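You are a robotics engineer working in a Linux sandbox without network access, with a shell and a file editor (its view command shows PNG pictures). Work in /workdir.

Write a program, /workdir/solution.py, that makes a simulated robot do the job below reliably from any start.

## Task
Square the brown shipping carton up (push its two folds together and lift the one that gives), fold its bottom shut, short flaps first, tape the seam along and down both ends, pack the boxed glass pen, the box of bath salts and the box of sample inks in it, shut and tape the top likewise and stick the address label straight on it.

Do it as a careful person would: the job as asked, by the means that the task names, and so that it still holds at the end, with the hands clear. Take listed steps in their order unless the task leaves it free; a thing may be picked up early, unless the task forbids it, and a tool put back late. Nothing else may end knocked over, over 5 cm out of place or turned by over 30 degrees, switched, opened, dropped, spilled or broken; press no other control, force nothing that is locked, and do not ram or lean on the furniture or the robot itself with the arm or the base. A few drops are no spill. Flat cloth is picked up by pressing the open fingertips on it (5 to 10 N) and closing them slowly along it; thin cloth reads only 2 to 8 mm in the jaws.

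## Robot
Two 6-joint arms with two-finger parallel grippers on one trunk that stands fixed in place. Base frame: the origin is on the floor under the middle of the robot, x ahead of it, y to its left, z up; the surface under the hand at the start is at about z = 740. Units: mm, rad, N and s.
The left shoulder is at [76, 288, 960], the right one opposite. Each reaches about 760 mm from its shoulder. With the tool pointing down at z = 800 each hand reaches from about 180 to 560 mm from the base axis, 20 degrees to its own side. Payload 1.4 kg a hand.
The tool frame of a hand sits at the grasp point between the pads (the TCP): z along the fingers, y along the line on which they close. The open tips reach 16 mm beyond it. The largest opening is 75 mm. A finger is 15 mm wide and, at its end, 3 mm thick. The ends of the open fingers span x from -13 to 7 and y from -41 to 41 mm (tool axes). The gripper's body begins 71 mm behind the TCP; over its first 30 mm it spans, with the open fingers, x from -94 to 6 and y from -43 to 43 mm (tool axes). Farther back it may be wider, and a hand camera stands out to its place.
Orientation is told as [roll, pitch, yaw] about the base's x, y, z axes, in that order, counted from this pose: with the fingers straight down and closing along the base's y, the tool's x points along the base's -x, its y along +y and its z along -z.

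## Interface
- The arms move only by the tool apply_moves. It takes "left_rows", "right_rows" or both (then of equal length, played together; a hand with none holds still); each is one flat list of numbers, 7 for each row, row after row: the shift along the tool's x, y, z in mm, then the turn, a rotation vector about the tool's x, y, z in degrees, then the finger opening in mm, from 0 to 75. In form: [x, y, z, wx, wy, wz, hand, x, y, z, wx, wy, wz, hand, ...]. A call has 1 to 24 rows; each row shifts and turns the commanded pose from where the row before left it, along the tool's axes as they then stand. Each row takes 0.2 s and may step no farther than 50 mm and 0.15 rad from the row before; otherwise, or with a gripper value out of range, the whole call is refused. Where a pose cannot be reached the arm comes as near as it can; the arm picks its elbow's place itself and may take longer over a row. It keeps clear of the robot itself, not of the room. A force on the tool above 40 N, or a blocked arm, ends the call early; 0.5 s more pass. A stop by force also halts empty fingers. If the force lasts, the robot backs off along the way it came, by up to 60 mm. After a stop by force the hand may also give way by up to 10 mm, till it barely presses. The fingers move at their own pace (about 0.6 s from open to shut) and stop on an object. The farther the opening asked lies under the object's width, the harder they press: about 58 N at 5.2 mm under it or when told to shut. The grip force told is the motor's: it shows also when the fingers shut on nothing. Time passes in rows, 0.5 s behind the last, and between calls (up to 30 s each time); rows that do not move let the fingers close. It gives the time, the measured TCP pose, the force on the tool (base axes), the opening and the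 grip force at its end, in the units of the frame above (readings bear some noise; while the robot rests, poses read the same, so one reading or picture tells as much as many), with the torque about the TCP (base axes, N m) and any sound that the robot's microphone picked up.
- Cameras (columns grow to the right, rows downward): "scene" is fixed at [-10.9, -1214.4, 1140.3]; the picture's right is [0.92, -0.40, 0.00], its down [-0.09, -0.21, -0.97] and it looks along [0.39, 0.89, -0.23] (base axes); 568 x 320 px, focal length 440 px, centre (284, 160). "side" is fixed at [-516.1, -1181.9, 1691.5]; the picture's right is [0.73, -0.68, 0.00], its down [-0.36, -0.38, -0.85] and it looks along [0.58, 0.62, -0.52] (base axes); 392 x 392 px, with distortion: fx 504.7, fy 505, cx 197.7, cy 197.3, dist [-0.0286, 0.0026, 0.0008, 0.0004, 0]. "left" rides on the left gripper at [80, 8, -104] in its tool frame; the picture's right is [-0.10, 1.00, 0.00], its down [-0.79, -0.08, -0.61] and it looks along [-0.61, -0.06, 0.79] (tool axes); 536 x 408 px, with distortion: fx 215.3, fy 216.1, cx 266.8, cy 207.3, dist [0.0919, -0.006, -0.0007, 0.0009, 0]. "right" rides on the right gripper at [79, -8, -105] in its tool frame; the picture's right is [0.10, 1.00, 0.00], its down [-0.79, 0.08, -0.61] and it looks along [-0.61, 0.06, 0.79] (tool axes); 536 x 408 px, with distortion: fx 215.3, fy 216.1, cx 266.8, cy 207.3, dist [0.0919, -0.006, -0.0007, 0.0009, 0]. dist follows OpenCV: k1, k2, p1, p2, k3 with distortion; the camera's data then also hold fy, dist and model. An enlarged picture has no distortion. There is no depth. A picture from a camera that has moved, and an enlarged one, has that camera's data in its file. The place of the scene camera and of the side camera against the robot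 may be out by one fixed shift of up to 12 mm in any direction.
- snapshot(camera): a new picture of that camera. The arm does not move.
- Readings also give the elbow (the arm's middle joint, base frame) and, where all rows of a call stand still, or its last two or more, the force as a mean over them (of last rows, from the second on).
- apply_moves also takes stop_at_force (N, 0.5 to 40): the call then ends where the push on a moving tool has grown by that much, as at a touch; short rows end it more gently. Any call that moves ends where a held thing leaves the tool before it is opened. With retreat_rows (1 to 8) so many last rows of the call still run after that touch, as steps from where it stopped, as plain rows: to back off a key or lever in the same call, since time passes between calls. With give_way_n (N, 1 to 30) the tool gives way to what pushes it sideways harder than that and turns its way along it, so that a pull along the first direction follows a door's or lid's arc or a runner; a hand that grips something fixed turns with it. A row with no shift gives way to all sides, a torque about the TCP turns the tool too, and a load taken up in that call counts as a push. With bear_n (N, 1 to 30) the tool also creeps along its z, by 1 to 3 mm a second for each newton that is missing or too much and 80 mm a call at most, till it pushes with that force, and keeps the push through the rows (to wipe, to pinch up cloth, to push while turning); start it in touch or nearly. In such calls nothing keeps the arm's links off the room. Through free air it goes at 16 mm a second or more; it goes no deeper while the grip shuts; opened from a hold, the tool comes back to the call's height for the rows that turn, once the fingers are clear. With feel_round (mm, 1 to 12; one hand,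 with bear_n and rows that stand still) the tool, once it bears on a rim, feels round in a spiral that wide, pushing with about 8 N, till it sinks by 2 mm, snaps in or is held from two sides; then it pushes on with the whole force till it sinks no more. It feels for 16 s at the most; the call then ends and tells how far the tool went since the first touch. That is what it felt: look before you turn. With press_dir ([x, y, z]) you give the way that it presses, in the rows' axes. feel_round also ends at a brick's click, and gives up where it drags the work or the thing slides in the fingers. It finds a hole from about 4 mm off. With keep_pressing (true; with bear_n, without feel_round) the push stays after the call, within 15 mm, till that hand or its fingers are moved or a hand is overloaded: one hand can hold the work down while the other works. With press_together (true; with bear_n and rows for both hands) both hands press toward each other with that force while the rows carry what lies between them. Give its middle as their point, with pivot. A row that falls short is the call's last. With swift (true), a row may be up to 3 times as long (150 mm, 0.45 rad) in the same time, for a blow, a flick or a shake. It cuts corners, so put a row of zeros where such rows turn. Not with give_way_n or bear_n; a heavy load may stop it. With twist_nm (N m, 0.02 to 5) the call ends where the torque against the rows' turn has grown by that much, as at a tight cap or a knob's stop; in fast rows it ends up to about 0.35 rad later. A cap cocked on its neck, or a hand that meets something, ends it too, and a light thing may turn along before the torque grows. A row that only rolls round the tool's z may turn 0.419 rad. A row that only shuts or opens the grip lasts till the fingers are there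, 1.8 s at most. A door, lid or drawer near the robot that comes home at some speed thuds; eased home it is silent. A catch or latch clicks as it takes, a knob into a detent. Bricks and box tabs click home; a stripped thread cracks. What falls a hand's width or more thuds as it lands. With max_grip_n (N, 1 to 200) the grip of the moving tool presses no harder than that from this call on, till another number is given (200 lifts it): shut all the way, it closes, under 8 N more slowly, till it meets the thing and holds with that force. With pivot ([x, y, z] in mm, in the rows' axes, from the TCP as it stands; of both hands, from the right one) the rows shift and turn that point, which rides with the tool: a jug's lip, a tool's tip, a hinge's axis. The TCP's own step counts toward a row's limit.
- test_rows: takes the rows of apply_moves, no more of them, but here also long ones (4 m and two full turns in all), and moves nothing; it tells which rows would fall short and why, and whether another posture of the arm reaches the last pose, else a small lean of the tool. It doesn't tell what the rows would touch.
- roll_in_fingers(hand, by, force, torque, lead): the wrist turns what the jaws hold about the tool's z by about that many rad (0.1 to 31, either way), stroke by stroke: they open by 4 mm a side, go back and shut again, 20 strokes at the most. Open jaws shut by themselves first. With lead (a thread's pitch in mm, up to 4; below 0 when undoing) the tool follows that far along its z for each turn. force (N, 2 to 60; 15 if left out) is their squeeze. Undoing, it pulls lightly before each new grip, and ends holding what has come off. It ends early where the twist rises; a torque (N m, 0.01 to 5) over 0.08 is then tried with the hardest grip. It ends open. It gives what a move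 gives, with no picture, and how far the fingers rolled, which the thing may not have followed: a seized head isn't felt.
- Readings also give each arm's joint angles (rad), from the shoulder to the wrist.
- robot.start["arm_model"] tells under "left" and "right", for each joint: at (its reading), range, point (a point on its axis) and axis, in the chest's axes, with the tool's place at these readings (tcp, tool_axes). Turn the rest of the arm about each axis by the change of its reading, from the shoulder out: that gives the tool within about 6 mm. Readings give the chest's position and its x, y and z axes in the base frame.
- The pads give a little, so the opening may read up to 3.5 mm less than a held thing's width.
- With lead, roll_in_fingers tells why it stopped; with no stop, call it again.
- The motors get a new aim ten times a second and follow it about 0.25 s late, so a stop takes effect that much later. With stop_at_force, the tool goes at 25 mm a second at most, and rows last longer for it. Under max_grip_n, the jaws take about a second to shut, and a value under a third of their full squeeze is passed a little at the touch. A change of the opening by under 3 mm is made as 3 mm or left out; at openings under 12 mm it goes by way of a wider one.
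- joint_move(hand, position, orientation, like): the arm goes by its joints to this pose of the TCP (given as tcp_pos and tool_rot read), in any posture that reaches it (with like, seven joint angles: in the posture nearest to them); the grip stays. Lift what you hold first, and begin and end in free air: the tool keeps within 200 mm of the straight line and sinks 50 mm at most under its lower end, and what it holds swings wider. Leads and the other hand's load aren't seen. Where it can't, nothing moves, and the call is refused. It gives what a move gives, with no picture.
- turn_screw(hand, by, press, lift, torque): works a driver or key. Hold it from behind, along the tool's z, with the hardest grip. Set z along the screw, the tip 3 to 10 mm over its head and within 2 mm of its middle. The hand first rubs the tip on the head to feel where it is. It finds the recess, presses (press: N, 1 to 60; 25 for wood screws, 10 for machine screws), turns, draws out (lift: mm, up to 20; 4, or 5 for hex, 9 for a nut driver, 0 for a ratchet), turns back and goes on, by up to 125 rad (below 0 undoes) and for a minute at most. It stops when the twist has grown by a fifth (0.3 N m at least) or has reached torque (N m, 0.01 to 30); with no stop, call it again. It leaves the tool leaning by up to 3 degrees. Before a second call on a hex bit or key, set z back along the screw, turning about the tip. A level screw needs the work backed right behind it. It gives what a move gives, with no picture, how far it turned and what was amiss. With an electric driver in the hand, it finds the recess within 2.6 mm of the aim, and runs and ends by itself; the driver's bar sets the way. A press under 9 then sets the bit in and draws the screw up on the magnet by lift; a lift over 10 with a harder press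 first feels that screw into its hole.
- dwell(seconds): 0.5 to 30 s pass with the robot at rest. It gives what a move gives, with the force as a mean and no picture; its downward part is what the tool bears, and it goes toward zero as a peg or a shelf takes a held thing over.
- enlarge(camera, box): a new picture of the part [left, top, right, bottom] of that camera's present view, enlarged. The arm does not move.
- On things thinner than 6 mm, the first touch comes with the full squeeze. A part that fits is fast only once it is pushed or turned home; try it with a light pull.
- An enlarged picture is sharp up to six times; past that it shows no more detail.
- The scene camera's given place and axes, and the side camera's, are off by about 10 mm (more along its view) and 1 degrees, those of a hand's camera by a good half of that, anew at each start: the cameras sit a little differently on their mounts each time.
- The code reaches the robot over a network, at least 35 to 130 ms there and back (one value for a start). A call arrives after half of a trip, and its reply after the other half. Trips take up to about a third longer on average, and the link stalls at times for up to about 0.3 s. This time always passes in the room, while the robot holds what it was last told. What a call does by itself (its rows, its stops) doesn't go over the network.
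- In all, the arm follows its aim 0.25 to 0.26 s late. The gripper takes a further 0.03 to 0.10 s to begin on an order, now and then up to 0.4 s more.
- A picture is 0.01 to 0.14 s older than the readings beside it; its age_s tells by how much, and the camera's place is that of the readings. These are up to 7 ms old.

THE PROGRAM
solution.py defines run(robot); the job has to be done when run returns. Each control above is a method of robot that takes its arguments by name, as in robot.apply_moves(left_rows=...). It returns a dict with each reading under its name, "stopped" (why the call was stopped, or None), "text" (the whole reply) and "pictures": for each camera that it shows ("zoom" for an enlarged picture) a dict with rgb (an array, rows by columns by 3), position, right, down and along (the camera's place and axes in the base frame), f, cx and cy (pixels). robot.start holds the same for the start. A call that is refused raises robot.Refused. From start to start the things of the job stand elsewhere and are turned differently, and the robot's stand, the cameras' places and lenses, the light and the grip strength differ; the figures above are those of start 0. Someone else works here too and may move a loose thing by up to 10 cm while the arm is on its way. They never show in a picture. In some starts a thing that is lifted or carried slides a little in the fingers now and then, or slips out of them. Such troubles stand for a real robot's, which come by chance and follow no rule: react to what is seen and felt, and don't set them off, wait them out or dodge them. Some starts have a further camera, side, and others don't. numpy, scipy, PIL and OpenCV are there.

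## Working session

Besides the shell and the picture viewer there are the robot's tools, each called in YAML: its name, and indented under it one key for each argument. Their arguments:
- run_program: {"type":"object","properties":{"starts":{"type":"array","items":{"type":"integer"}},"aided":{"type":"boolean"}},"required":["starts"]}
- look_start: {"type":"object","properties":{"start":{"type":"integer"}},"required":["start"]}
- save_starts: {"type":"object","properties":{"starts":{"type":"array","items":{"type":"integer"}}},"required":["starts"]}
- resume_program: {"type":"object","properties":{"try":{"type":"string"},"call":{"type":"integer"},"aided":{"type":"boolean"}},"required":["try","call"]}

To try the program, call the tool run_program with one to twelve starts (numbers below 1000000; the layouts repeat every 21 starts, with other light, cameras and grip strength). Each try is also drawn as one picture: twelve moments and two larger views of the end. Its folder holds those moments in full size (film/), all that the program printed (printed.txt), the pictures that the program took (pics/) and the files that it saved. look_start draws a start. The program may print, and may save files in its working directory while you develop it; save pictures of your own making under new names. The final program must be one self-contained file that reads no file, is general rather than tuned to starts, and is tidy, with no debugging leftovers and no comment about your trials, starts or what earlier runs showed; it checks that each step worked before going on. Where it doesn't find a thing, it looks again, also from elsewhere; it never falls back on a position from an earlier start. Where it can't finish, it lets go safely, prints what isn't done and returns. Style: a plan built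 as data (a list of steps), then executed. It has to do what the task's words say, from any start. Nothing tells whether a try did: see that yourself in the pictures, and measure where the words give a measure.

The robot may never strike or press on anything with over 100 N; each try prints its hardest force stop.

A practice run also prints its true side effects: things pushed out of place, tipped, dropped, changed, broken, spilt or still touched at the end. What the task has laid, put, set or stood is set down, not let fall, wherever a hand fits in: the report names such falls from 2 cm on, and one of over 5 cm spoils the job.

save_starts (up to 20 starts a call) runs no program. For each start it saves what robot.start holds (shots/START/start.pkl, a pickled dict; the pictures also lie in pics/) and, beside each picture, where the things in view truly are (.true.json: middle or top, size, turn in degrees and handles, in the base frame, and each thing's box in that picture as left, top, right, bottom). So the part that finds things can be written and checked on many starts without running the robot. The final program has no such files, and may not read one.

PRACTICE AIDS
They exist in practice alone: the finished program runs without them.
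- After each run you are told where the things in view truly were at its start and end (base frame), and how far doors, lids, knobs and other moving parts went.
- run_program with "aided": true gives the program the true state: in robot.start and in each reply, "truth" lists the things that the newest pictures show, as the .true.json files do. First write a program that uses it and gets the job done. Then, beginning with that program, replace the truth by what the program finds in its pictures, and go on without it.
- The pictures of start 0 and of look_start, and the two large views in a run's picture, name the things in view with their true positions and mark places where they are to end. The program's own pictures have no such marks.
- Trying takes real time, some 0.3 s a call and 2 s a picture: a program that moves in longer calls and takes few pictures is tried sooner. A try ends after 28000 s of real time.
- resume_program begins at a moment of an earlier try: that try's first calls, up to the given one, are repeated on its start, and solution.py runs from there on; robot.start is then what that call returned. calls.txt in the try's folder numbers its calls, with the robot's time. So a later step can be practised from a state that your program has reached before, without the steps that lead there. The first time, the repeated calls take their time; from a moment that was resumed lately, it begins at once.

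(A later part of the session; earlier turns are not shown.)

```bash
cd /workdir && ls -la . src exp dev tools runs && wc -l src/* exp/* dev/*
```

```text
.:
total 112
drwxr-xr-x 10 agent agent  4096 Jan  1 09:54 .
drwxr-xr-x 22 root  root   4096 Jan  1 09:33 ..
-rwxr-xr-x  1 agent agent   432 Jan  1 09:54 build.sh
drwxr-xr-x  2 agent agent  4096 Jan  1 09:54 dev
drwxr-xr-x  2 agent agent  4096 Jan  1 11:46 exp
drwxr-xr-x  2 agent agent  4096 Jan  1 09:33 pics
drwxr-xr-x 17 agent agent  4096 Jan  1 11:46 runs
drwxr-xr-x 22 agent agent  4096 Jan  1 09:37 shots
-rw-r--r--  1 agent agent 63702 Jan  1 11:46 solution.py
drwxr-xr-x  2 agent agent  4096 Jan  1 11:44 src
drwxr-xr-x  3 agent agent  4096 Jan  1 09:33 start0
drwxr-xr-x  2 agent agent  4096 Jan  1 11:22 tools

dev:
total 16
drwxr-xr-x  2 agent agent 4096 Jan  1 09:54 .
drwxr-xr-x 10 agent agent 4096 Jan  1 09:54 ..
-rw-r--r--  1 agent agent 6062 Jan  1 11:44 harness.py

exp:
total 56
drwxr-xr-x  2 agent agent 4096 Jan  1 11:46 .
drwxr-xr-x 10 agent agent 4096 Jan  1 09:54 ..
-rw-r--r--  1 agent agent 1672 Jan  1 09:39 base0.py
-rw-r--r--  1 agent agent 4523 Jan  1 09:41 base1.py
-rw-r--r--  1 agent agent 2142 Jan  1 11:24 common.py
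-rw-r--r--  1 agent agent 1065 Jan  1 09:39 e1.py
-rw-r--r--  1 agent agent 1230 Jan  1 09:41 e2.py
-rw-r--r--  1 agent agent  361 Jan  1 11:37 e3.py
-rw-r--r--  1 agent agent  504 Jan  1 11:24 e4.py
-rw-r--r--  1 agent agent 1165 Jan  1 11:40 e5.py
-rw-r--r--  1 agent agent  416 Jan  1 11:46 e6.py
-rw-r--r--  1 agent agent 2484 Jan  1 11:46 man.py
-rw-r--r--  1 agent agent 2153 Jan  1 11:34 sq.py

runs:
total 68
drwxr-xr-x 17 agent agent 4096 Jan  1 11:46 .
drwxr-xr-x 10 agent agent 4096 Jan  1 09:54 ..
drwxr-xr-x  4 agent agent 4096 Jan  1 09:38 002_start4
drwxr-xr-x  4 agent agent 4096 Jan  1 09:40 003_start8
drwxr-xr-x  4 agent agent 4096 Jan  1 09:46 004_start8
drwxr-xr-x  4 agent agent 4096 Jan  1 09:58 005_start4
drwxr-xr-x  4 agent agent 4096 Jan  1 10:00 006_start4
drwxr-xr-x  4 agent agent 4096 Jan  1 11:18 007_start4
drwxr-xr-x  4 agent agent 4096 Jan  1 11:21 008_start4
drwxr-xr-x  3 agent agent 4096 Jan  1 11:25 009_start4
drwxr-xr-x  4 agent agent 4096 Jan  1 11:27 010_start4
drwxr-xr-x  4 agent agent 4096 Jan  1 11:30 011_start4
drwxr-xr-x  4 agent agent 4096 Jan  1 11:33 012_start4
drwxr-xr-x  4 agent agent 4096 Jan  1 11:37 013_start4
drwxr-xr-x  4 agent agent 4096 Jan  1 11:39 014_start4
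drwxr-xr-x  4 agent agent 4096 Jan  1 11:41 015_start4
drwxr-xr-x  4 agent agent 4096 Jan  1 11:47 016_start4

src:
total 68
drwxr-xr-x  2 agent agent  4096 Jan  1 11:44 .
drwxr-xr-x 10 agent agent  4096 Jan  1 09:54 ..
-rw-r--r--  1 agent agent    54 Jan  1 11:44 ORDER
-rw-r--r--  1 agent agent 11862 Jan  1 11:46 arm.py
-rw-r--r--  1 agent agent  7933 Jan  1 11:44 calib.py
-rw-r--r--  1 agent agent  4964 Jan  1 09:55 cam.py
-rw-r--r--  1 agent agent  2770 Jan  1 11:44 carton.py
-rw-r--r--  1 agent agent  4070 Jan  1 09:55 fit.py
-rw-r--r--  1 agent agent  6755 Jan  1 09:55 kin.py
-rw-r--r--  1 agent agent 12069 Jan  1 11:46 rig.py

tools:
total 44
drwxr-xr-x  2 agent agent 4096 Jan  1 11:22 .
drwxr-xr-x 10 agent agent 4096 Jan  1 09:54 ..
-rw-r--r--  1 agent agent 3708 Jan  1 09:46 calib1.py
-rw-r--r--  1 agent agent 2257 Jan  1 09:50 calib2.py
-rw-r--r--  1 agent agent  512 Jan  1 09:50 finger.npy
-rw-r--r--  1 agent agent 2990 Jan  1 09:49 finger.py
-rw-r--r--  1 agent agent  732 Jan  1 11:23 lib.py
-rw-r--r--  1 agent agent 1886 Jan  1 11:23 maps.py
-rw-r--r--  1 agent agent  521 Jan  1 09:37 mont.py
-rw-r--r--  1 agent agent 1123 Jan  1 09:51 stiff.py
-rw-r--r--  1 agent agent  427 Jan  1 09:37 truths.py
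    1 src/ORDER
  213 src/arm.py
  158 src/calib.py
   97 src/cam.py
   53 src/carton.py
   76 src/fit.py
  190 src/kin.py
  235 src/rig.py
   34 exp/base0.py
   86 exp/base1.py
   37 exp/common.py
   24 exp/e1.py
   22 exp/e2.py
    8 exp/e3.py
    8 exp/e4.py
   15 exp/e5.py
    7 exp/e6.py
   34 exp/man.py
   32 exp/sq.py
   93 dev/harness.py
 1423 total
```

```bash
cd /workdir && head -c 6000 runs/016_start4/printed.txt; ls runs/016_start4
```

```text
156  at [ 382.1 -255.5  818.7] x [0.23, -0.97, 0.0] z [0.97, 0.23, -0.0] corner 91.5 bot(f,r,b,l) [ 0. -0.  0. -0.] top [ 0.3 -0.   0.   1.1]
left [25 20 -1] 20.0
right [ 42 210   1] 6.2
  >> 159 stopped in row 15 (right hand): the force on the tool passed its limit at 40 N (the readings are from after the stop); the commanded pose is now the measured one ['stops so far: 1, the hardest at 40 N', 'stopped in row 15 (right hand): the force on the tool passed its limit at 40 N (the readings are from after the stop); the commanded pose is now the measured one']
  >> 160  ['stops so far: 1, the hardest at 40 N']
  >> 161  ['stops so far: 1, the hardest at 40 N']
  >> 162  ['stops so far: 1, the hardest at 40 N']
  >> 163  ['stops so far: 1, the hardest at 40 N']
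163  l tip [ 353.6 -138.4  814.3] err [0.8 0.2 0.2] dq [-0.1  0.  -0.1  0.1 -0.   0.3] F [-3.8  7.1  1. ] w 74.8
163  r tip [ 411.4 -373.9  815.3] err [-0.5 -0.2 -0.3] dq [-0.1  0.1 -0.1  0.2  0.1  0.1] F [  6.4 -11.8  -2.6] w 75.0
163 clamped at [ 382.7 -256.   818.7] x [0.23, -0.97, 0.0] z [0.97, 0.23, -0.0] corner 90.9 bot(f,r,b,l) [ 0. -0.  0. -0.] top [ 0.3 -0.   0.   1.1]
  >> 164  ['stops so far: 1, the hardest at 40 N']
164  l tip [380.3 -90.3 841. ] err [-0.7 -3.   1.9] dq [ 0.2  0.2 -0.2 -0.8 -0.6  0.4] F [-3.4  5.4  0.6] w 74.8
164  r tip [ 389.7 -331.4  839.9] err [-1.7 -1.8 -0.6] dq [-0.4  0.2 -0.2  0.6  0.2 -0.6] F [  2.  -10.   -2.3] w 75.0
164 half at [ 376.9 -211.   818.7] x [0.02, -1.0, -0.0] z [1.0, 0.02, 0.0] corner 91.7 bot(f,r,b,l) [ 0. -0.  0. -0.] top [ 0.3 -0.   0.   1.1]
  >> 166  ['stops so far: 1, the hardest at 40 N']
166  l tip [404.9 -42.6 814.7] err [-4.5 -1.5  0.6] dq [ 0.3  0.2 -0.2  1.1 -0.7 -0.9] F [1.8 4.6 1.5] w 74.8
166  r tip [ 369.3 -281.1  815. ] err [-1.3 -0.7 -0.4] dq [-0.3  0.2 -0.3  0.9 -0.1 -0.9] F [-2.6 -2.8  2.7] w 75.0
166 down at [ 381.4 -159.4  818.7] x [-0.18, -0.98, 0.0] z [0.98, -0.18, -0.0] corner 92.1 bot(f,r,b,l) [ 0. -0.  0. -0.] top [ 0.3 -0.   0.   1.1]
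  >> 167  ['stops so far: 1, the hardest at 40 N']
167 free at [ 381.4 -159.5  818.7] x [-0.18, -0.98, 0.0] z [0.98, -0.18, 0.0] corner 91.5 bot(f,r,b,l) [ 0. -0.  0. -0.] top [ 0.3 -0.   0.   1.1]
left [ 25 310  -1] 19.4
right [ 42 250   1] 11.0
  >> 168  ['stops so far: 1, the hardest at 40 N']
  >> 169  ['stops so far: 1, the hardest at 40 N']
  >> 170  ['stops so far: 1, the hardest at 40 N']
  >> 171  ['stops so far: 1, the hardest at 40 N']
  >> 172  ['stops so far: 1, the hardest at 40 N']
  >> 173  ['stops so far: 1, the hardest at 40 N']
173  l tip [405.8 -42.2 817.6] err [-0.7 -0.6  2.1] dq [-0.1  0.   0.1 -0.7 -0.6  0.2] F [ 0.3  5.8 -1.5] w 74.8
173  r tip [ 361.8 -280.   819. ] err [-1.   0.   1.5] dq [-0.2 -0.1  0.2 -0.2 -0.4  0. ] F [-1.3 -5.   2.1] w 75.0
173 clamped at [ 381.9 -160.1  818.8] x [-0.17, -0.98, 0.0] z [0.98, -0.17, 0.0] corner 91.1 bot(f,r,b,l) [ 0. -0.  0. -0.] top [ 0.3 -0.   0.   1.1]
  >> 174  ['stops so far: 1, the hardest at 40 N']
174  l tip [404.5 -50.1 915.1] err [-2.8 -9.   6.5] dq [ 0.6  0.3 -0.6 -1.1 -1.9 -0.4] F [-5.2  5.2 -1.2] w 74.8
174  r tip [ 365.4 -274.4  913.5] err [-0.4  5.6  3.2] dq [ 0.7  0.   0.2  0.1 -1.3 -0.1] F [-4.8  1.7  0.6] w 75.0
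174 half at [ 380.2 -164.9  843.5] x [-0.18, -0.96, -0.22] z [0.98, -0.19, 0.0] corner 103.2 bot(f,r,b,l) [ 0. -0.  0. -0.] top [ 1.3 -0.   0.   1.1]
  >> 176  ['stops so far: 1, the hardest at 40 N']
176  l tip [410.9 -53.5 921.7] err [  3.  -12.8  53.7] dq [-0.2 -1.9 -3.4  3.  -8.8 -2.1] F [2.6 3.8 9.9] w 74.1
176  r tip [ 378.4 -266.8  912.6] err [10.6 13.  44.6] dq [ 0.4 -2.6 -1.   6.4 -8.2 -1.3] F [-1.2 -2.9 14.4] w 74.4
176 down at [ 382.8 -158.9  820.1] x [-0.18, -0.98, 0.0] z [0.98, -0.18, -0.03] corner 93.0 bot(f,r,b,l) [ 0.  -0.   0.1 -0. ] top [ 1.7 -0.   0.1  1.1]
  >> 177  ['stops so far: 1, the hardest at 40 N']
177 free at [ 382.2 -149.9  817.5] x [-0.18, -0.98, 0.0] z [0.98, -0.18, 0.0] corner 99.6 bot(f,r,b,l) [ 0.  -0.   0.1 -0. ] top [ 1.3 -0.   0.1  1.1]
CHECKPOINT 178 up
calls.txt
ck_0178_up.pkl
film
film.png
pics
printed.txt
solution.py
v0165_half.png
v0175_half.png
v0178_up.png
```

```bash
cd /workdir && cat src/kin.py src/arm.py src/rig.py
```

```text
from functools import cached_property

import cv2
import numpy as np
from scipy.ndimage import gaussian_filter1d, map_coordinates
from scipy.spatial.transform import Rotation

# ----------------------------------------------------------------------------------------------------------------------
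# Geometry
# ----------------------------------------------------------------------------------------------------------------------

TABLE = 740.0
DOWN = np.diag([-1.0, 1.0, -1.0])
X, Y, Z = np.eye(3)


class Trouble(Exception):
    """A step cannot be done, or did not work."""


def unit(v):
    v = np.asarray(v, float)
    return v / np.linalg.norm(v)


def skew(w):
    return np.array([[0, -w[2], w[1]], [w[2], 0, -w[0]], [-w[1], w[0], 0]])


def expm(w):
    angle = np.sqrt(w @ w)
    if angle < 1e-12:
        return np.eye(3)
    k = skew(w / angle)
    return np.eye(3) + np.sin(angle) * k + (1 - np.cos(angle)) * (k @ k)


def logm(r):
    w = np.array([r[2, 1] - r[1, 2], r[0, 2] - r[2, 0], r[1, 0] - r[0, 1]]) / 2
    sine, cosine = np.sqrt(w @ w), (r[0, 0] + r[1, 1] + r[2, 2] - 1) / 2
    if cosine < -0.99:
        return Rotation.from_matrix(r).as_rotvec()
    return w * (np.arctan2(sine, cosine) / sine if sine > 1e-9 else 1.0)


def rot(axis, degrees):
    return expm(unit(axis) * np.radians(degrees))


def pose(p=(0, 0, 0), r=np.eye(3)):
    t = np.eye(4)
    t[:3, :3], t[:3, 3] = r, p
    return t


def inv(t):
    return pose(-t[:3, :3].T @ t[:3, 3], t[:3, :3].T)


def apply(t, points):
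    return np.asarray(points, float) @ t[:3, :3].T + t[:3, 3]


def axes(z, x):
    """The rotation whose z axis is z and whose x axis is as near to x as it can be."""
    z = unit(z)
    x = unit(np.asarray(x, float) - z * np.dot(x, z))
    return np.column_stack([x, np.cross(z, x), z])


def twist(v):
    """The pose for three shifts in mm and a rotation vector in degrees."""
    return pose(v[:3], expm(np.radians(v[3:6])))


def turn(point, axis, degrees):
    """The motion about an axis through a point."""
    r = rot(axis, degrees)
    return pose(np.asarray(point, float) - r @ point, r)


def shifted(t, by):
    return pose(t[:3, 3] + by, t[:3, :3])


def flat(x, y, yaw, z=TABLE):
    return pose([x, y, z], rot(Z, yaw))


def heading(v):
    return np.degrees(np.arctan2(v[1], v[0]))


def wrap(degrees, period=360):
    return (degrees + period / 2) % period - period / 2


def blend(a, b, s):
    return pose(a[:3, 3] + s * (b[:3, 3] - a[:3, 3]), a[:3, :3] @ expm(s * logm(a[:3, :3].T @ b[:3, :3])))


def gap(a, b):
    """Distance in mm and angle in degrees between two poses."""
    return np.linalg.norm(a[:3, 3] - b[:3, 3]), np.degrees(np.linalg.norm(logm(a[:3, :3].T @ b[:3, :3])))


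def line(poses, step=25.0, degrees=6.0):
    """Poses in small steps along the straight lines through the given ones, without the first."""
    result = []
    for a, b in zip(poses, poses[1:]):
        distance, angle = gap(a, b)
        n = int(max(1, np.ceil(distance / step), np.ceil(angle / degrees)))
        result += [blend(a, b, (k + 1) / n) for k in range(n)]
    return result


class Box:
    """A box about the origin of a frame."""

    def __init__(self, frame, low, high):
        low, high = np.array(low, float), np.array(high, float)
        self.frame, self.half = frame @ pose((low + high) / 2), (high - low) / 2

    def distance(self, points):
        d = np.abs((points - self.frame[:3, 3]) @ self.frame[:3, :3]) - self.half
        return np.sqrt((np.maximum(d, 0) ** 2).sum(axis=-1)) + np.minimum(d.max(axis=-1), 0)

    def balls(self, radius):
        """Balls that fill the box, as rows of x, y, z and radius."""
        radius = min(radius, max(self.half.min(), 8.0))
        spans = [np.linspace(-1, 1, int(np.ceil(h / radius))) * (h - radius) if h > radius else [0.0] for h in self.half]
        centres = np.stack(np.meshgrid(*spans), axis=-1).reshape(-1, 3)
        return np.column_stack([apply(self.frame, centres), np.full(len(centres), radius * 1.15)])


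def moved(t, balls):
    return np.column_stack([apply(t, balls[:, :3]), balls[:, 3]])


class Chain:
    """The kinematics of a six-joint arm, in the base frame."""

    def __init__(self, q0, points, spins, tool, low, high):
        self.q0, self.points, self.spins, self.tool, self.low, self.high = q0, points, spins, tool, low, high
        self.k1 = np.array([skew(a) for a in spins])
        self.k2 = self.k1 @ self.k1

    def motions(self, qs):
        """For rows of joint angles, how each link has moved from the model's posture."""
        d = (np.atleast_2d(qs) - self.q0)[..., None, None]
        r = np.eye(3) + np.sin(d) * self.k1 + (1 - np.cos(d)) * self.k2
        t = np.zeros(r.shape[:2] + (4, 4))
        t[..., :3, :3], t[..., 3, 3] = r, 1
        t[..., :3, 3] = self.points - (r @ self.points[..., None])[..., 0]
        for j in range(1, 6):
            t[:, j] = t[:, j - 1] @ t[:, j]
        return t

    def forward(self, q):
        return self.motions(q)[0, 5] @ self.tool

    def jacobians(self, qs):
        links = self.motions(qs)
        tools = links[:, 5] @ self.tool
        x, y, z = np.moveaxis((links[..., :3, :3] @ self.spins[..., None])[..., 0], -1, 0)
        reach = tools[:, None, :3, 3] - (links[..., :3, :3] @ self.points[..., None])[..., 0] - links[..., :3, 3]
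        u, v, w = np.moveaxis(reach, -1, 0)
        return tools, np.stack([y * w - z * v, z * u - x * w, x * v - y * u, x, y, z], axis=1)

    def inverse(self, goals, seeds, rounds=40):
        """For each goal the joint angles near its seed that come nearest to it, and their miss in mm."""
        goals = np.reshape(goals, (-1, 4, 4))
        qs = np.clip(np.broadcast_to(seeds, (len(goals), 6)), self.low, self.high)
        miss, busy = np.zeros(len(goals)), np.arange(len(goals))
        weight = np.array([1, 1, 1, 200, 200, 200.0])
        for _ in range(rounds):
            tools, jac = self.jacobians(qs[busy])
            spin = Rotation.from_matrix(goals[busy, :3, :3] @ tools[:, :3, :3].transpose(0, 2, 1)).as_rotvec()
            error = weight * np.hstack([goals[busy, :3, 3] - tools[:, :3, 3], spin])
            miss[busy] = np.linalg.norm(error, axis=1)
            back = (jac * weight[:, None]).transpose(0, 2, 1)
            step = np.linalg.solve(back @ back.transpose(0, 2, 1) + 25 * np.eye(6), back @ error[..., None])[..., 0]
            step *= np.minimum(1, 0.5 / (np.abs(step).max(axis=1, keepdims=True) + 1e-12))
            new = np.clip(qs[busy] + step, self.low, self.high)
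            going = (np.abs(new - qs[busy]).max(axis=1) > 1e-4) & (miss[busy] > 0.05)
            qs[busy] = new
            busy = busy[going]
            if not len(busy):
                break
        return qs, miss
# ----------------------------------------------------------------------------------------------------------------------
# The arms
# ----------------------------------------------------------------------------------------------------------------------

HANDS = ("left", "right")
JOINTS = [0, 1, 3, 4, 5, 6]
STIFFNESS = np.array([80.0, 80, 80, 10, 10, 10])                  # N m per rad
FRICTION = np.radians([0.18, 0.65, 0.4, 0.25, 0.45, 0.35])        # how far a moving joint trails its aim
PLAY = np.radians([0.11, 0.045, 0.05, 0.04, 0.03, 0.07])          # how far a link trails its motor
SAG = np.radians([0, 0.045, 0, 0.3, 0.3, 0.3])                    # rad per N m
LINK_MASSES = np.array([1.4, 1.0, 0.45, 0.4, 0.9])
ERROR_SPREAD = np.r_[[2.0] * 6, 5, 5, 4, 0.4, 0.4, 0.7, 0.7, 0.7, 0.3, 0.3, 0.3]   # joints, base, camera mount
FINGER = np.array([[-37.7, 0, -30], [-25.4, 0, -10], [-12.3, 0, 8], [-4, 0, 16], [6.2, 0.9, 16], [6.6, 2.7, 8],
                   [6, 6.7, -12], [6.6, 11, -24], [6.6, 16.1, -36], [5.9, 22, -48]])
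FINGER_BASES = (np.array([[6.1, 22.6, -56], [6, 24.2, -70], [-25, 24.4, -70]]),
                np.array([[7.9, 22.8, -56], [6.4, 24, -62], [-25, 24, -62]]))
FINGER_BALLS = np.array([[3, 1.5, 12, 4], [-3, 1.5, 12, 4], [1, 2.5, 3, 5], [-10, 2.5, 3, 5], [0, 4, -10, 6],
                         [-18, 4, -10, 6], [-2, 7, -26, 8], [-26, 6, -26, 8], [-6, 11, -42, 12], [-36, 10, -44, 12],
                         [-6, 12, -60, 12], [-32, 12, -60, 12], [-58, 12, -60, 12], [-82, 12, -62, 12]])
PALM_BALLS = np.array([[x, y, -86, 18] for x in (-78, -44, -10) for y in (-27, 0, 27)]
                      + [[-44, 0, -120, 36], [20, 0, -112, 9], [45, 0, -110, 9], [84, 0, -108, 22]])
TIP = np.array([1.0, 0, 16])


def read_pose(reply, name):
    return pose(reply[name + "_tcp_pos"], Rotation.from_euler("xyz", reply[name + "_tool_rot"]).as_matrix() @ DOWN)


class Arm:
    """One arm. Its angles are those of its links; the motors read them with the errors found by calibration."""

    def __init__(self, name, start):
        self.name, self.side = name, 1 if name == "left" else -1
        model, chest = start["arm_model"][name], pose(start["chest position"], np.array(start["chest axes"]).T)
        tool = np.array(model["tool_axes"])
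        low, high = np.array(model["range"])[JOINTS].T
        self.motors = Chain(np.array(model["at"])[JOINTS], apply(chest, np.array(model["point"])[JOINTS]),
                            np.array([chest[:3, :3] @ unit(model["axis"][j]) for j in JOINTS]),
                            chest @ pose(model["tcp"], axes(tool[2], tool[0])), low, high)
        self.mount = pose([79.2, 7.7 * self.side, -104.5], axes([-0.61, -0.06 * self.side, 0.79], [-0.1 * self.side, 1, 0]))
        self.lens, self.grey = Picture(start["pictures"][name]), np.array([128.0, 126, 116])
        self.grip, self.held = 75.0, np.zeros((0, 4))
        self.way, self.lead, self.push = np.zeros(6), np.zeros(6), np.zeros(6)
        self.errors = np.zeros(len(ERROR_SPREAD))
        self.read(start)
        self.calibrate(self.errors)
        self.resume()

    def read(self, reply):
        self.reading = read_pose(reply, self.name)
        self.angles = np.array(reply[self.name + "_joint angles"])[JOINTS]
        self.force = np.array(reply[self.name + "_contact_force"])
        self.width = reply[self.name + "_grip_width"]

    def resume(self):
        """Takes the place where the arm stands as its aim."""
        self.sent, self.goal = self.reading, self.q
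        self.way, self.lead, self.push, self.thrust = np.zeros(6), np.zeros(6), np.zeros(6), np.zeros(3)

    def base(self, errors):
        foot = pose(self.motors.points[0])
        return foot @ twist(np.r_[errors[6:11], 0]) @ inv(foot)

    def calibrate(self, errors):
        if hasattr(self, "goal"):
            self.goal = self.goal + np.radians(errors[:6] - self.errors[:6])
        self.errors, m, base = errors, self.motors, self.base(errors)
        offset, margin = np.radians(errors[:6]), np.array([0.1, 0.1, 0.08, 0.05, 0.05, 0.06])
        self.chain = Chain(m.q0, apply(base, m.points), m.spins @ base[:3, :3].T, base @ m.tool,
                           np.maximum(m.low + offset + margin, [-9, -9, 0.5, -9, -9, -9]), m.high + offset - margin)
        self.camera = self.mount @ twist(errors[11:])
        p = self.chain.points
        crook = p[2] + 60 * unit(unit(p[2] - p[1]) + np.cross(unit(p[3] - p[2]), self.chain.spins[2]))
        links = [(1, p[1] + s * (p[2] - p[1]), 42) for s in (0, 0.25, 0.5, 0.75, 1)]
        links += [(2, crook + s * (p[3] - crook), 38) for s in np.linspace(0, 1, 6)]
        links += [(3, (p[3] + p[4]) / 2, 36), (3, p[4], 36), (4, p[5] + 30 * unit(p[3] - p[5]), 36)]
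        self.link_of = np.array([j for j, _, _ in links])
        self.link_balls = np.array([[*centre, radius] for _, centre, radius in links])

    def sag(self, q):
        """How far gravity bends each joint beyond its motor."""
        m = self.motors
        links = m.motions(q)[0]
        p = (links[:, :3, :3] @ m.points[..., None])[..., 0] + links[:, :3, 3]
        spins = (links[:, :3, :3] @ m.spins[..., None])[..., 0]
        middles = np.vstack([(p[1:4] + p[2:5]) / 2, p[5], apply(links[5] @ m.tool, [-30, 0, -90])])
        masses = np.triu(np.ones((6, 5)), -1) * LINK_MASSES
        moment = masses @ middles - masses.sum(axis=1, keepdims=True) * p
        return SAG * 9.81e-3 * (moment[:, 0] * spins[:, 1] - moment[:, 1] * spins[:, 0])

    @property
    def bent(self):
        """The links' angles, but for the calibrated offsets."""
        return self.angles + self.sag(self.angles) - PLAY * self.way

    @property
    def q(self):
        return self.bent + np.radians(self.errors[:6])

    @property
    def tool(self):
        return self.chain.forward(self.q)

    @property
    def target(self):
        return self.chain.forward(self.goal)

    def aim(self, q):
        """The pose to command so that the links come to these angles."""
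        motor = q - np.radians(self.errors[:6])
        motor = motor - self.sag(motor) + (FRICTION + PLAY) * self.way + self.lead + self.push
        return self.motors.forward(np.clip(motor, self.motors.low + 0.01, self.motors.high - 0.01))

    def bend_for(self, q, force, at=TIP):
        """How far the joints' aims must lie ahead for a point of the tool to push with this force."""
        tool, jac = (a[0] for a in self.chain.jacobians(q))
        return jac.T @ np.r_[force, np.cross(tool[:3, :3] @ at, force)] * 1e-3 / STIFFNESS

    def hand_balls(self, grip=None):
        finger = FINGER_BALLS + [0, (self.grip if grip is None else grip) / 2, 0, 0]
        return np.vstack([PALM_BALLS, finger, finger * [1, -1, 1, 1]])

    def balls(self, qs, grip=None):
        """Centres and radii of the balls that fill the arm, the hand and what it holds, for rows of angles."""
        links = self.chain.motions(qs)
        hand = moved(self.chain.tool, np.vstack([self.hand_balls(grip), self.held]))
        frames = links[:, self.link_of]
        arm = (frames[..., :3, :3] @ self.link_balls[:, :3, None])[..., 0] + frames[..., :3, 3]
        tool = hand[:, :3] @ links[:, 5, :3, :3].transpose(0, 2, 1) + links[:, 5, None, :3, 3]
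        return np.concatenate([arm, tool], axis=1), np.r_[self.link_balls[:, 3], hand[:, 3]]

    def finger_outline(self, opening):
        """The outline of both fingers as the hand's camera sees it, in the tool's frame, dark on its right."""
        outlines = []
        for base, side in zip(FINGER_BASES, (self.side, -self.side)):
            points = (np.vstack([FINGER, base]) + [0, opening / 2, 0]) * [1, side, 1]
            outlines.append(points if side > 0 else points[::-1])
        return outlines

    def find_mount(self, picture):
        """Finds where the camera sits on the hand from the outline of the open fingers."""
        outline = apply(inv(self.mount), np.vstack([chain_of(o) for o in self.finger_outline(self.width)]))
        darkness = -np.log(picture.rgb.mean(axis=2) + 15)
        index, part = along(outline, 6)
        way = outline[index, 1] - outline[index, 0]
        points = outline[index, 0] + part[:, None] * way
        normal = (picture.project(points + 0.01 * way) - picture.project(points))[:, ::-1] * [-1, 1]
< truncated lines 338-346 >
...(apply(inv(twist(x)), outline)), x, [6, 6, 8, 0.35, 0.35, 0.35], scale=scale)
        share = edges.support(apply(inv(twist(x)), outline)).sum() / edges.expected.sum()
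        if share > 0.7:
            self.mount = self.mount @ twist(x)
            self.calibrate(self.errors)
        return share > 0.7

    def own_mask(self, picture):
        """The pixels of the hand's camera that show the hand itself."""
        mask = np.zeros((picture.height, picture.width), np.uint8)
        corners = np.array([[x, y, z] for x in (8, -94) for y in (-46, 46) for z in (-60, -104)])
        for points in self.finger_outline(self.width) + [corners]:
            pixels = picture.project(apply(inv(self.camera), points))
            cv2.fillConvexPoly(mask, cv2.convexHull(pixels.round().astype(np.int32)), 1)
        return cv2.dilate(mask, np.ones((9, 9), np.uint8)) > 0

    def reach(self, goals, seed=None):
        """Joint angles for poses, and which of them are reached."""
        qs, miss = self.chain.inverse(goals, self.goal if seed is None else seed)
        return qs, miss < 0.5

    def postures(self, goals):
        """Like reach, but tries the usual postures as seeds, wherever the arm stands."""
        goals = np.reshape(goals, (-1, 4, 4))
        wrists = goals[:, :3, 3] - 170 * goals[:, :3, 2] - 44 * goals[:, :3, 0] - self.chain.points[0]
        seeds = np.tile([0, 0.4, 1.5, 0.8, 1.57, 0], (len(goals), 1))
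        seeds[:, 0] = -self.side * np.arctan2(wrists[:, 1], wrists[:, 0])
        qs, good = self.reach(goals, seeds)
        for roll in (-1.6, 1.6):
            if not good.all():
                again = np.flatnonzero(~good)
                qs[again], good[again] = self.reach(goals[again], seeds[again] + [0, 0, 0, 0, 0, roll])
        return qs, good

    def follow(self, poses, seed=None):
        """Joint angles along a row of poses, or None where the arm cannot follow it."""
        q, path = self.goal if seed is None else seed, []
        for goal in poses:
            (new,), (miss,) = self.chain.inverse(goal, q)
            if miss > 1.5 or np.abs(new - q).max() > 0.7:
                return None
            q = new
            path.append(q)

    def sweeps(self, ways):
        """For several rows of poses, the joint angles along each and how far they keep from the limits (rad).

        Rows that the arm cannot follow get -1."""
        ways = np.asarray(ways)
        qs = np.zeros(ways.shape[:2] + (6,))
        qs[:, 0], good = self.postures(ways[:, 0])
        for k in range(1, ways.shape[1]):
            alive = np.flatnonzero(good)
            if len(alive):
                qs[alive, k], good[alive] = self.reach(ways[alive, k], qs[alive, k - 1])
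        slack = np.minimum(qs - self.chain.low, self.chain.high - qs).min(axis=(1, 2))
        return qs, np.where(good, slack, -1.0)
# ----------------------------------------------------------------------------------------------------------------------
# Moving and looking
# ----------------------------------------------------------------------------------------------------------------------

TRUNK = [Box(pose(), [-200, -400, 800], [118, 400, 896]), Box(pose(), [-110, -45, 800], [-10, 45, 1800])]


def joint_line(a, b, step=0.04):
    return np.linspace(a, b, 2 + int(np.abs(b - a).max() / step))[1:]


class Rig:
    """Both arms, their cameras and the things that they must keep clear of."""

    def __init__(self, robot):
        self.robot = robot
        self.left, self.right = self.arms = [Arm(name, robot.start) for name in HANDS]
        self.obstacles = {}
        self.random = np.random.default_rng(0)

    def other(self, arm):
        return self.right if arm is self.left else self.left

    def call(self, name, **arguments):
        reply = getattr(self.robot, name)(**arguments)
        if "left_tcp_pos" in reply:
            for arm in self.arms:
                arm.read(reply)
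        return reply

    def look(self, arm, at=None, span=None):
        """A picture of the hand's camera, or one enlarged to so many mm around a point."""
        if at is None:
            picture = Picture(self.call("snapshot", camera=arm.name)["pictures"][arm.name])
        else:
            seen = apply(inv(arm.tool @ arm.camera), at)
            (u, v), half = arm.lens.project(seen)[0], np.clip(arm.lens.focal[0] * span / 2 / seen[2], 34, 200)
            u, v = np.clip(u, 1.3 * half, arm.lens.width - 1.3 * half), np.clip(v, half, arm.lens.height - half)
            box = [int(k) for k in (u - 1.3 * half, v - half, u + 1.3 * half, v + half)]
            picture = Picture(self.call("enlarge", camera=arm.name, box=box)["pictures"]["zoom"])
        return self.placed(arm, picture)

    def placed(self, arm, picture):
        picture.arm, picture.bent, picture.tool = arm, arm.bent, arm.tool
        picture.frame, picture.own = picture.tool @ arm.camera, arm.own_mask(picture)
        other = self.other(arm)
        centres, radii = other.balls(other.q)
        picture.blockers = np.column_stack([centres[0], radii])
        grey = picture.find_grey()
        picture.grey = arm.grey = arm.grey if grey is None else grey
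        return picture

    def play(self, paths, pushes=None, **options):
        """Moves arms through rows of joint angles, together. Tells whether they went all the way."""
        count, pushes = max(len(path) for path in paths.values()), pushes or {}
        rows = {arm: [] for arm in paths}
        for k in range(count):
            aims = {}
            for arm, path in paths.items():
                q = path[min(k, len(path) - 1)]
                arm.way = np.where(np.abs(q - arm.goal) > 1e-3, np.sign(q - arm.goal), arm.way)
                if arm in pushes:
                    arm.push = pushes[arm][min(k, len(pushes[arm]) - 1)]
                arm.goal, aims[arm] = q, arm.aim(q)
            parts = 1 + int(max(max(np.divide(gap(arm.sent, aims[arm]), (49, 8.4))) for arm in paths))
            for arm in paths:
                start = arm.sent
                for part in range(parts):
                    aim = blend(start, aims[arm], (part + 1) / parts)
                    step, arm.sent = inv(arm.sent) @ aim, aim
                    rows[arm].append([*step[:3, 3], *np.degrees(logm(step[:3, :3])), arm.grip])
        total = len(next(iter(rows.values())))
        for first in range(0, total, 24):
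            batch = {arm.name + "_rows": np.ravel(rows[arm][first:first + 24]).tolist() for arm in paths}
            reply = self.call("apply_moves", **batch, **options)
            if reply["stopped"] or "out of reach" in reply["text"]:
                for arm in paths:
                    arm.resume()
                return False
        return True

    def settle(self, *arms, within=1.2, at=TIP, rounds=4):
        """Corrects the aims until the tools have come to where they are wanted."""
        for _ in range(rounds):
            off = [arm for arm in arms if np.linalg.norm(apply(arm.tool, at) - apply(arm.target, at)) > within
                   or gap(arm.tool, arm.target)[1] > 0.7 * within]
            if not off:
                return
            for arm in off:
                error = arm.goal - arm.q
                error[np.abs(error) < 1e-3] = 0
                arm.lead = np.clip(arm.lead + 0.9 * error, -0.35, 0.35)
                arm.way = np.where(error != 0, np.sign(error), arm.way)
            self.play({arm: [arm.goal] for arm in off})

    def fingers(self, openings, **options):
        for arm, opening in openings.items():
            arm.grip = float(opening)
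        return self.play({arm: [arm.goal] * 4 for arm in openings}, **options)

    def straight(self, goals, thrusts=None, step=25.0, degrees=6.0, rows=1, at=TIP, **options):
        """Moves tools together along straight lines, each to a pose or through a list of poses.

        Thrusts are the forces with which the point "at" of a tool shall push when it gets to these poses."""
        keys = {arm: [arm.target, *np.reshape(poses, (-1, 4, 4))] for arm, poses in goals.items()}
        count = len(next(iter(keys.values()))) - 1
        marks = [k + (part + 1) / parts for k in range(count)
                 for parts in [max(rows, *(len(line(poses[k:k + 2], step, degrees)) for poses in keys.values()))]
                 for part in range(parts)]
        paths, pushes = {}, {}
        for arm, poses in keys.items():
            legs = [int(np.ceil(mark)) - 1 for mark in marks]
            paths[arm] = arm.follow([blend(poses[k], poses[k + 1], mark - k) for k, mark in zip(legs, marks)])
            if paths[arm] is None:
                raise Trouble(f"the {arm.name} arm cannot follow its way")
            forces = np.vstack([arm.thrust, np.broadcast_to((thrusts or {}).get(arm, np.zeros(3)), (count, 3))])
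            pushes[arm] = [arm.bend_for(q, forces[k] + (mark - k) * (forces[k + 1] - forces[k]), at)
                           for q, k, mark in zip(paths[arm], legs, marks)]
            arm.thrust = forces[-1]
        return self.play(paths, pushes, **options)

    def clearance(self, arm, qs, ignore=(), grip=None, other=None):
        """For rows of joint angles, how near the arm and its load come to anything.

        The other arm counts where it stands, or at the given angles; ignore names obstacles, "table" or "arm"."""
        centres, radii = arm.balls(qs, grip)
        room = np.full(len(centres), 200.0)
        if "table" not in ignore:
            room = np.minimum(room, (centres[..., 2] - radii - TABLE).min(axis=1))
        for box in TRUNK:
            room = np.minimum(room, (box.distance(centres[:, 4:]) - radii[4:]).min(axis=1))
        shoulder = np.linalg.norm(centres[:, 14:, None] - centres[:, None, :4], axis=-1) - radii[14:, None] - radii[:4]
        room = np.minimum(room, shoulder.min(axis=(1, 2)))
        for name, boxes in self.obstacles.items():
            if name not in ignore:
                for box in boxes:
                    room = np.minimum(room, (box.distance(centres) - radii).min(axis=1))
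        if "arm" not in ignore:
            partner = self.other(arm)
            theirs, their_radii = partner.balls(partner.goal if other is None else other)
            squares = ((centres ** 2).sum(-1)[:, :, None] + (theirs ** 2).sum(-1)[:, None]
                       - 2 * centres @ theirs.transpose(0, 2, 1))
            apart = np.sqrt(np.maximum(squares, 0)) - radii[:, None] - their_radii
            room = np.minimum(room, apart.min(axis=(1, 2)) - 8)
        return room

    def choose(self, arm, ways, costs=0.0, ignore=("arm",), room=4.0, grip=None, others=None):
        """Of several rows of poses, the one that is best to follow: its number, its joint angles and its score."""
        qs, slack = arm.sweeps(ways)
        scores = np.where(slack >= 0, 40 * np.minimum(slack, 0.25) - costs, -np.inf)
        best = (None, None, -np.inf)
        for k in np.argsort(-scores):
            if scores[k] + 10 <= best[2] or scores[k] == -np.inf:
                break
            free = self.clearance(arm, qs[k], ignore, grip, others).min()
            if free >= room and scores[k] + min(free, 25) * 0.4 > best[2]:
                best = (k, qs[k], scores[k] + min(free, 25) * 0.4)
        return best

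    def route(self, arm, goal, ignore=(), margin=22.0):
        """A way through free air from where the arm stands to these joint angles, or None."""
        start = arm.goal
        ends = np.array([start, goal])
        near_ends = np.minimum(self.clearance(arm, ends, ignore) - 2, margin)
        weight = np.array([1.0, 1, 0.8, 0.5, 0.4, 0.25])

        def free(a, b):
            qs = joint_line(a, b)
            away = np.abs((qs[:, None] - ends) * weight).sum(axis=2)
            return (self.clearance(arm, qs, ignore) >= np.minimum(margin, (near_ends + 40 * away).min(axis=1))).all()

        def grow(tree, towards, reach):
            nodes, parents = tree
            k = np.argmin((((np.array(nodes) - towards) * weight) ** 2).sum(axis=1))
            distance = np.linalg.norm((towards - nodes[k]) * weight)
            new = nodes[k] + (towards - nodes[k]) * min(1, reach / max(distance, 1e-9))
            if not free(nodes[k], new):
                return None
            nodes.append(new)
            parents.append(k)
            return new

        def branch(tree):
            k, nodes = len(tree[0]) - 1, []
            while k >= 0:
                nodes.append(tree[0][k])
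                k = tree[1][k]
            return nodes

        way = [start, goal] if free(start, goal) else None
        trees = [([start], [-1]), ([goal], [-1])]
        for n in range(1500):
            if way:
                break
            towards = blend_angles(start, goal, self.random.random()) + self.random.normal(0, 0.25 + n / 1200, 6) / np.sqrt(weight)
            new = grow(trees[n % 2], np.clip(towards, arm.chain.low, arm.chain.high), self.random.uniform(0.08, 0.5))
            if new is not None and grow(trees[1 - n % 2], new, 9) is not None:
                way = branch(trees[0])[::-1] + branch(trees[1])[1:]
        if not way:
            return None
        if len(way) > 2:
            way = [start] + [q for a, b in zip(way, way[1:]) for q in joint_line(a, b, 0.2)]
            for _ in range(40):
                i, j = np.sort(self.random.integers(0, len(way), 2))
                if j > i + 1 and free(way[i], way[j]):
                    way = way[:i + 1] + list(joint_line(way[i], way[j], 0.2)) + way[j + 1:]
        return np.array([q for a, b in zip(way, way[1:]) for q in joint_line(a, b, 0.02)])

    def travel(self, arm, goal, ignore=(), pace=1.0):
        """Takes the arm through free air to a pose or to joint angles."""
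        if np.ndim(goal) == 2:
            (q,), (good,) = arm.reach(goal)
            if not good:
                (q,), (good,) = arm.postures(goal)
            if not good:
                raise Trouble(f"a pose is out of the {arm.name} arm's reach")
            goal = q
        for _ in range(3):
            way = self.route(arm, goal, ignore)
            if way is None:
                break
            tools = arm.chain.motions(np.vstack([arm.goal, way]))[:, 5] @ arm.chain.tool
            lengths = [max(np.divide(gap(a, b), (38, 6.8))) for a, b in zip(tools, tools[1:])]
            lengths = np.maximum(lengths, np.abs(np.diff(np.vstack([arm.goal, way]), axis=0)).max(axis=1) / 0.16) / pace
            marks = np.r_[0, np.cumsum(lengths)]
            stops = np.linspace(0, marks[-1], 2 + int(marks[-1]))[1:]
            rows = np.column_stack([np.interp(stops, marks, column) for column in np.vstack([arm.goal, way]).T])
            arm.push, arm.thrust = np.zeros(6), np.zeros(3)
            if self.play({arm: rows}):
                return
        raise Trouble(f"the {arm.name} arm finds no free way")


def blend_angles(a, b, s):
    return a + s * (b - a)
```

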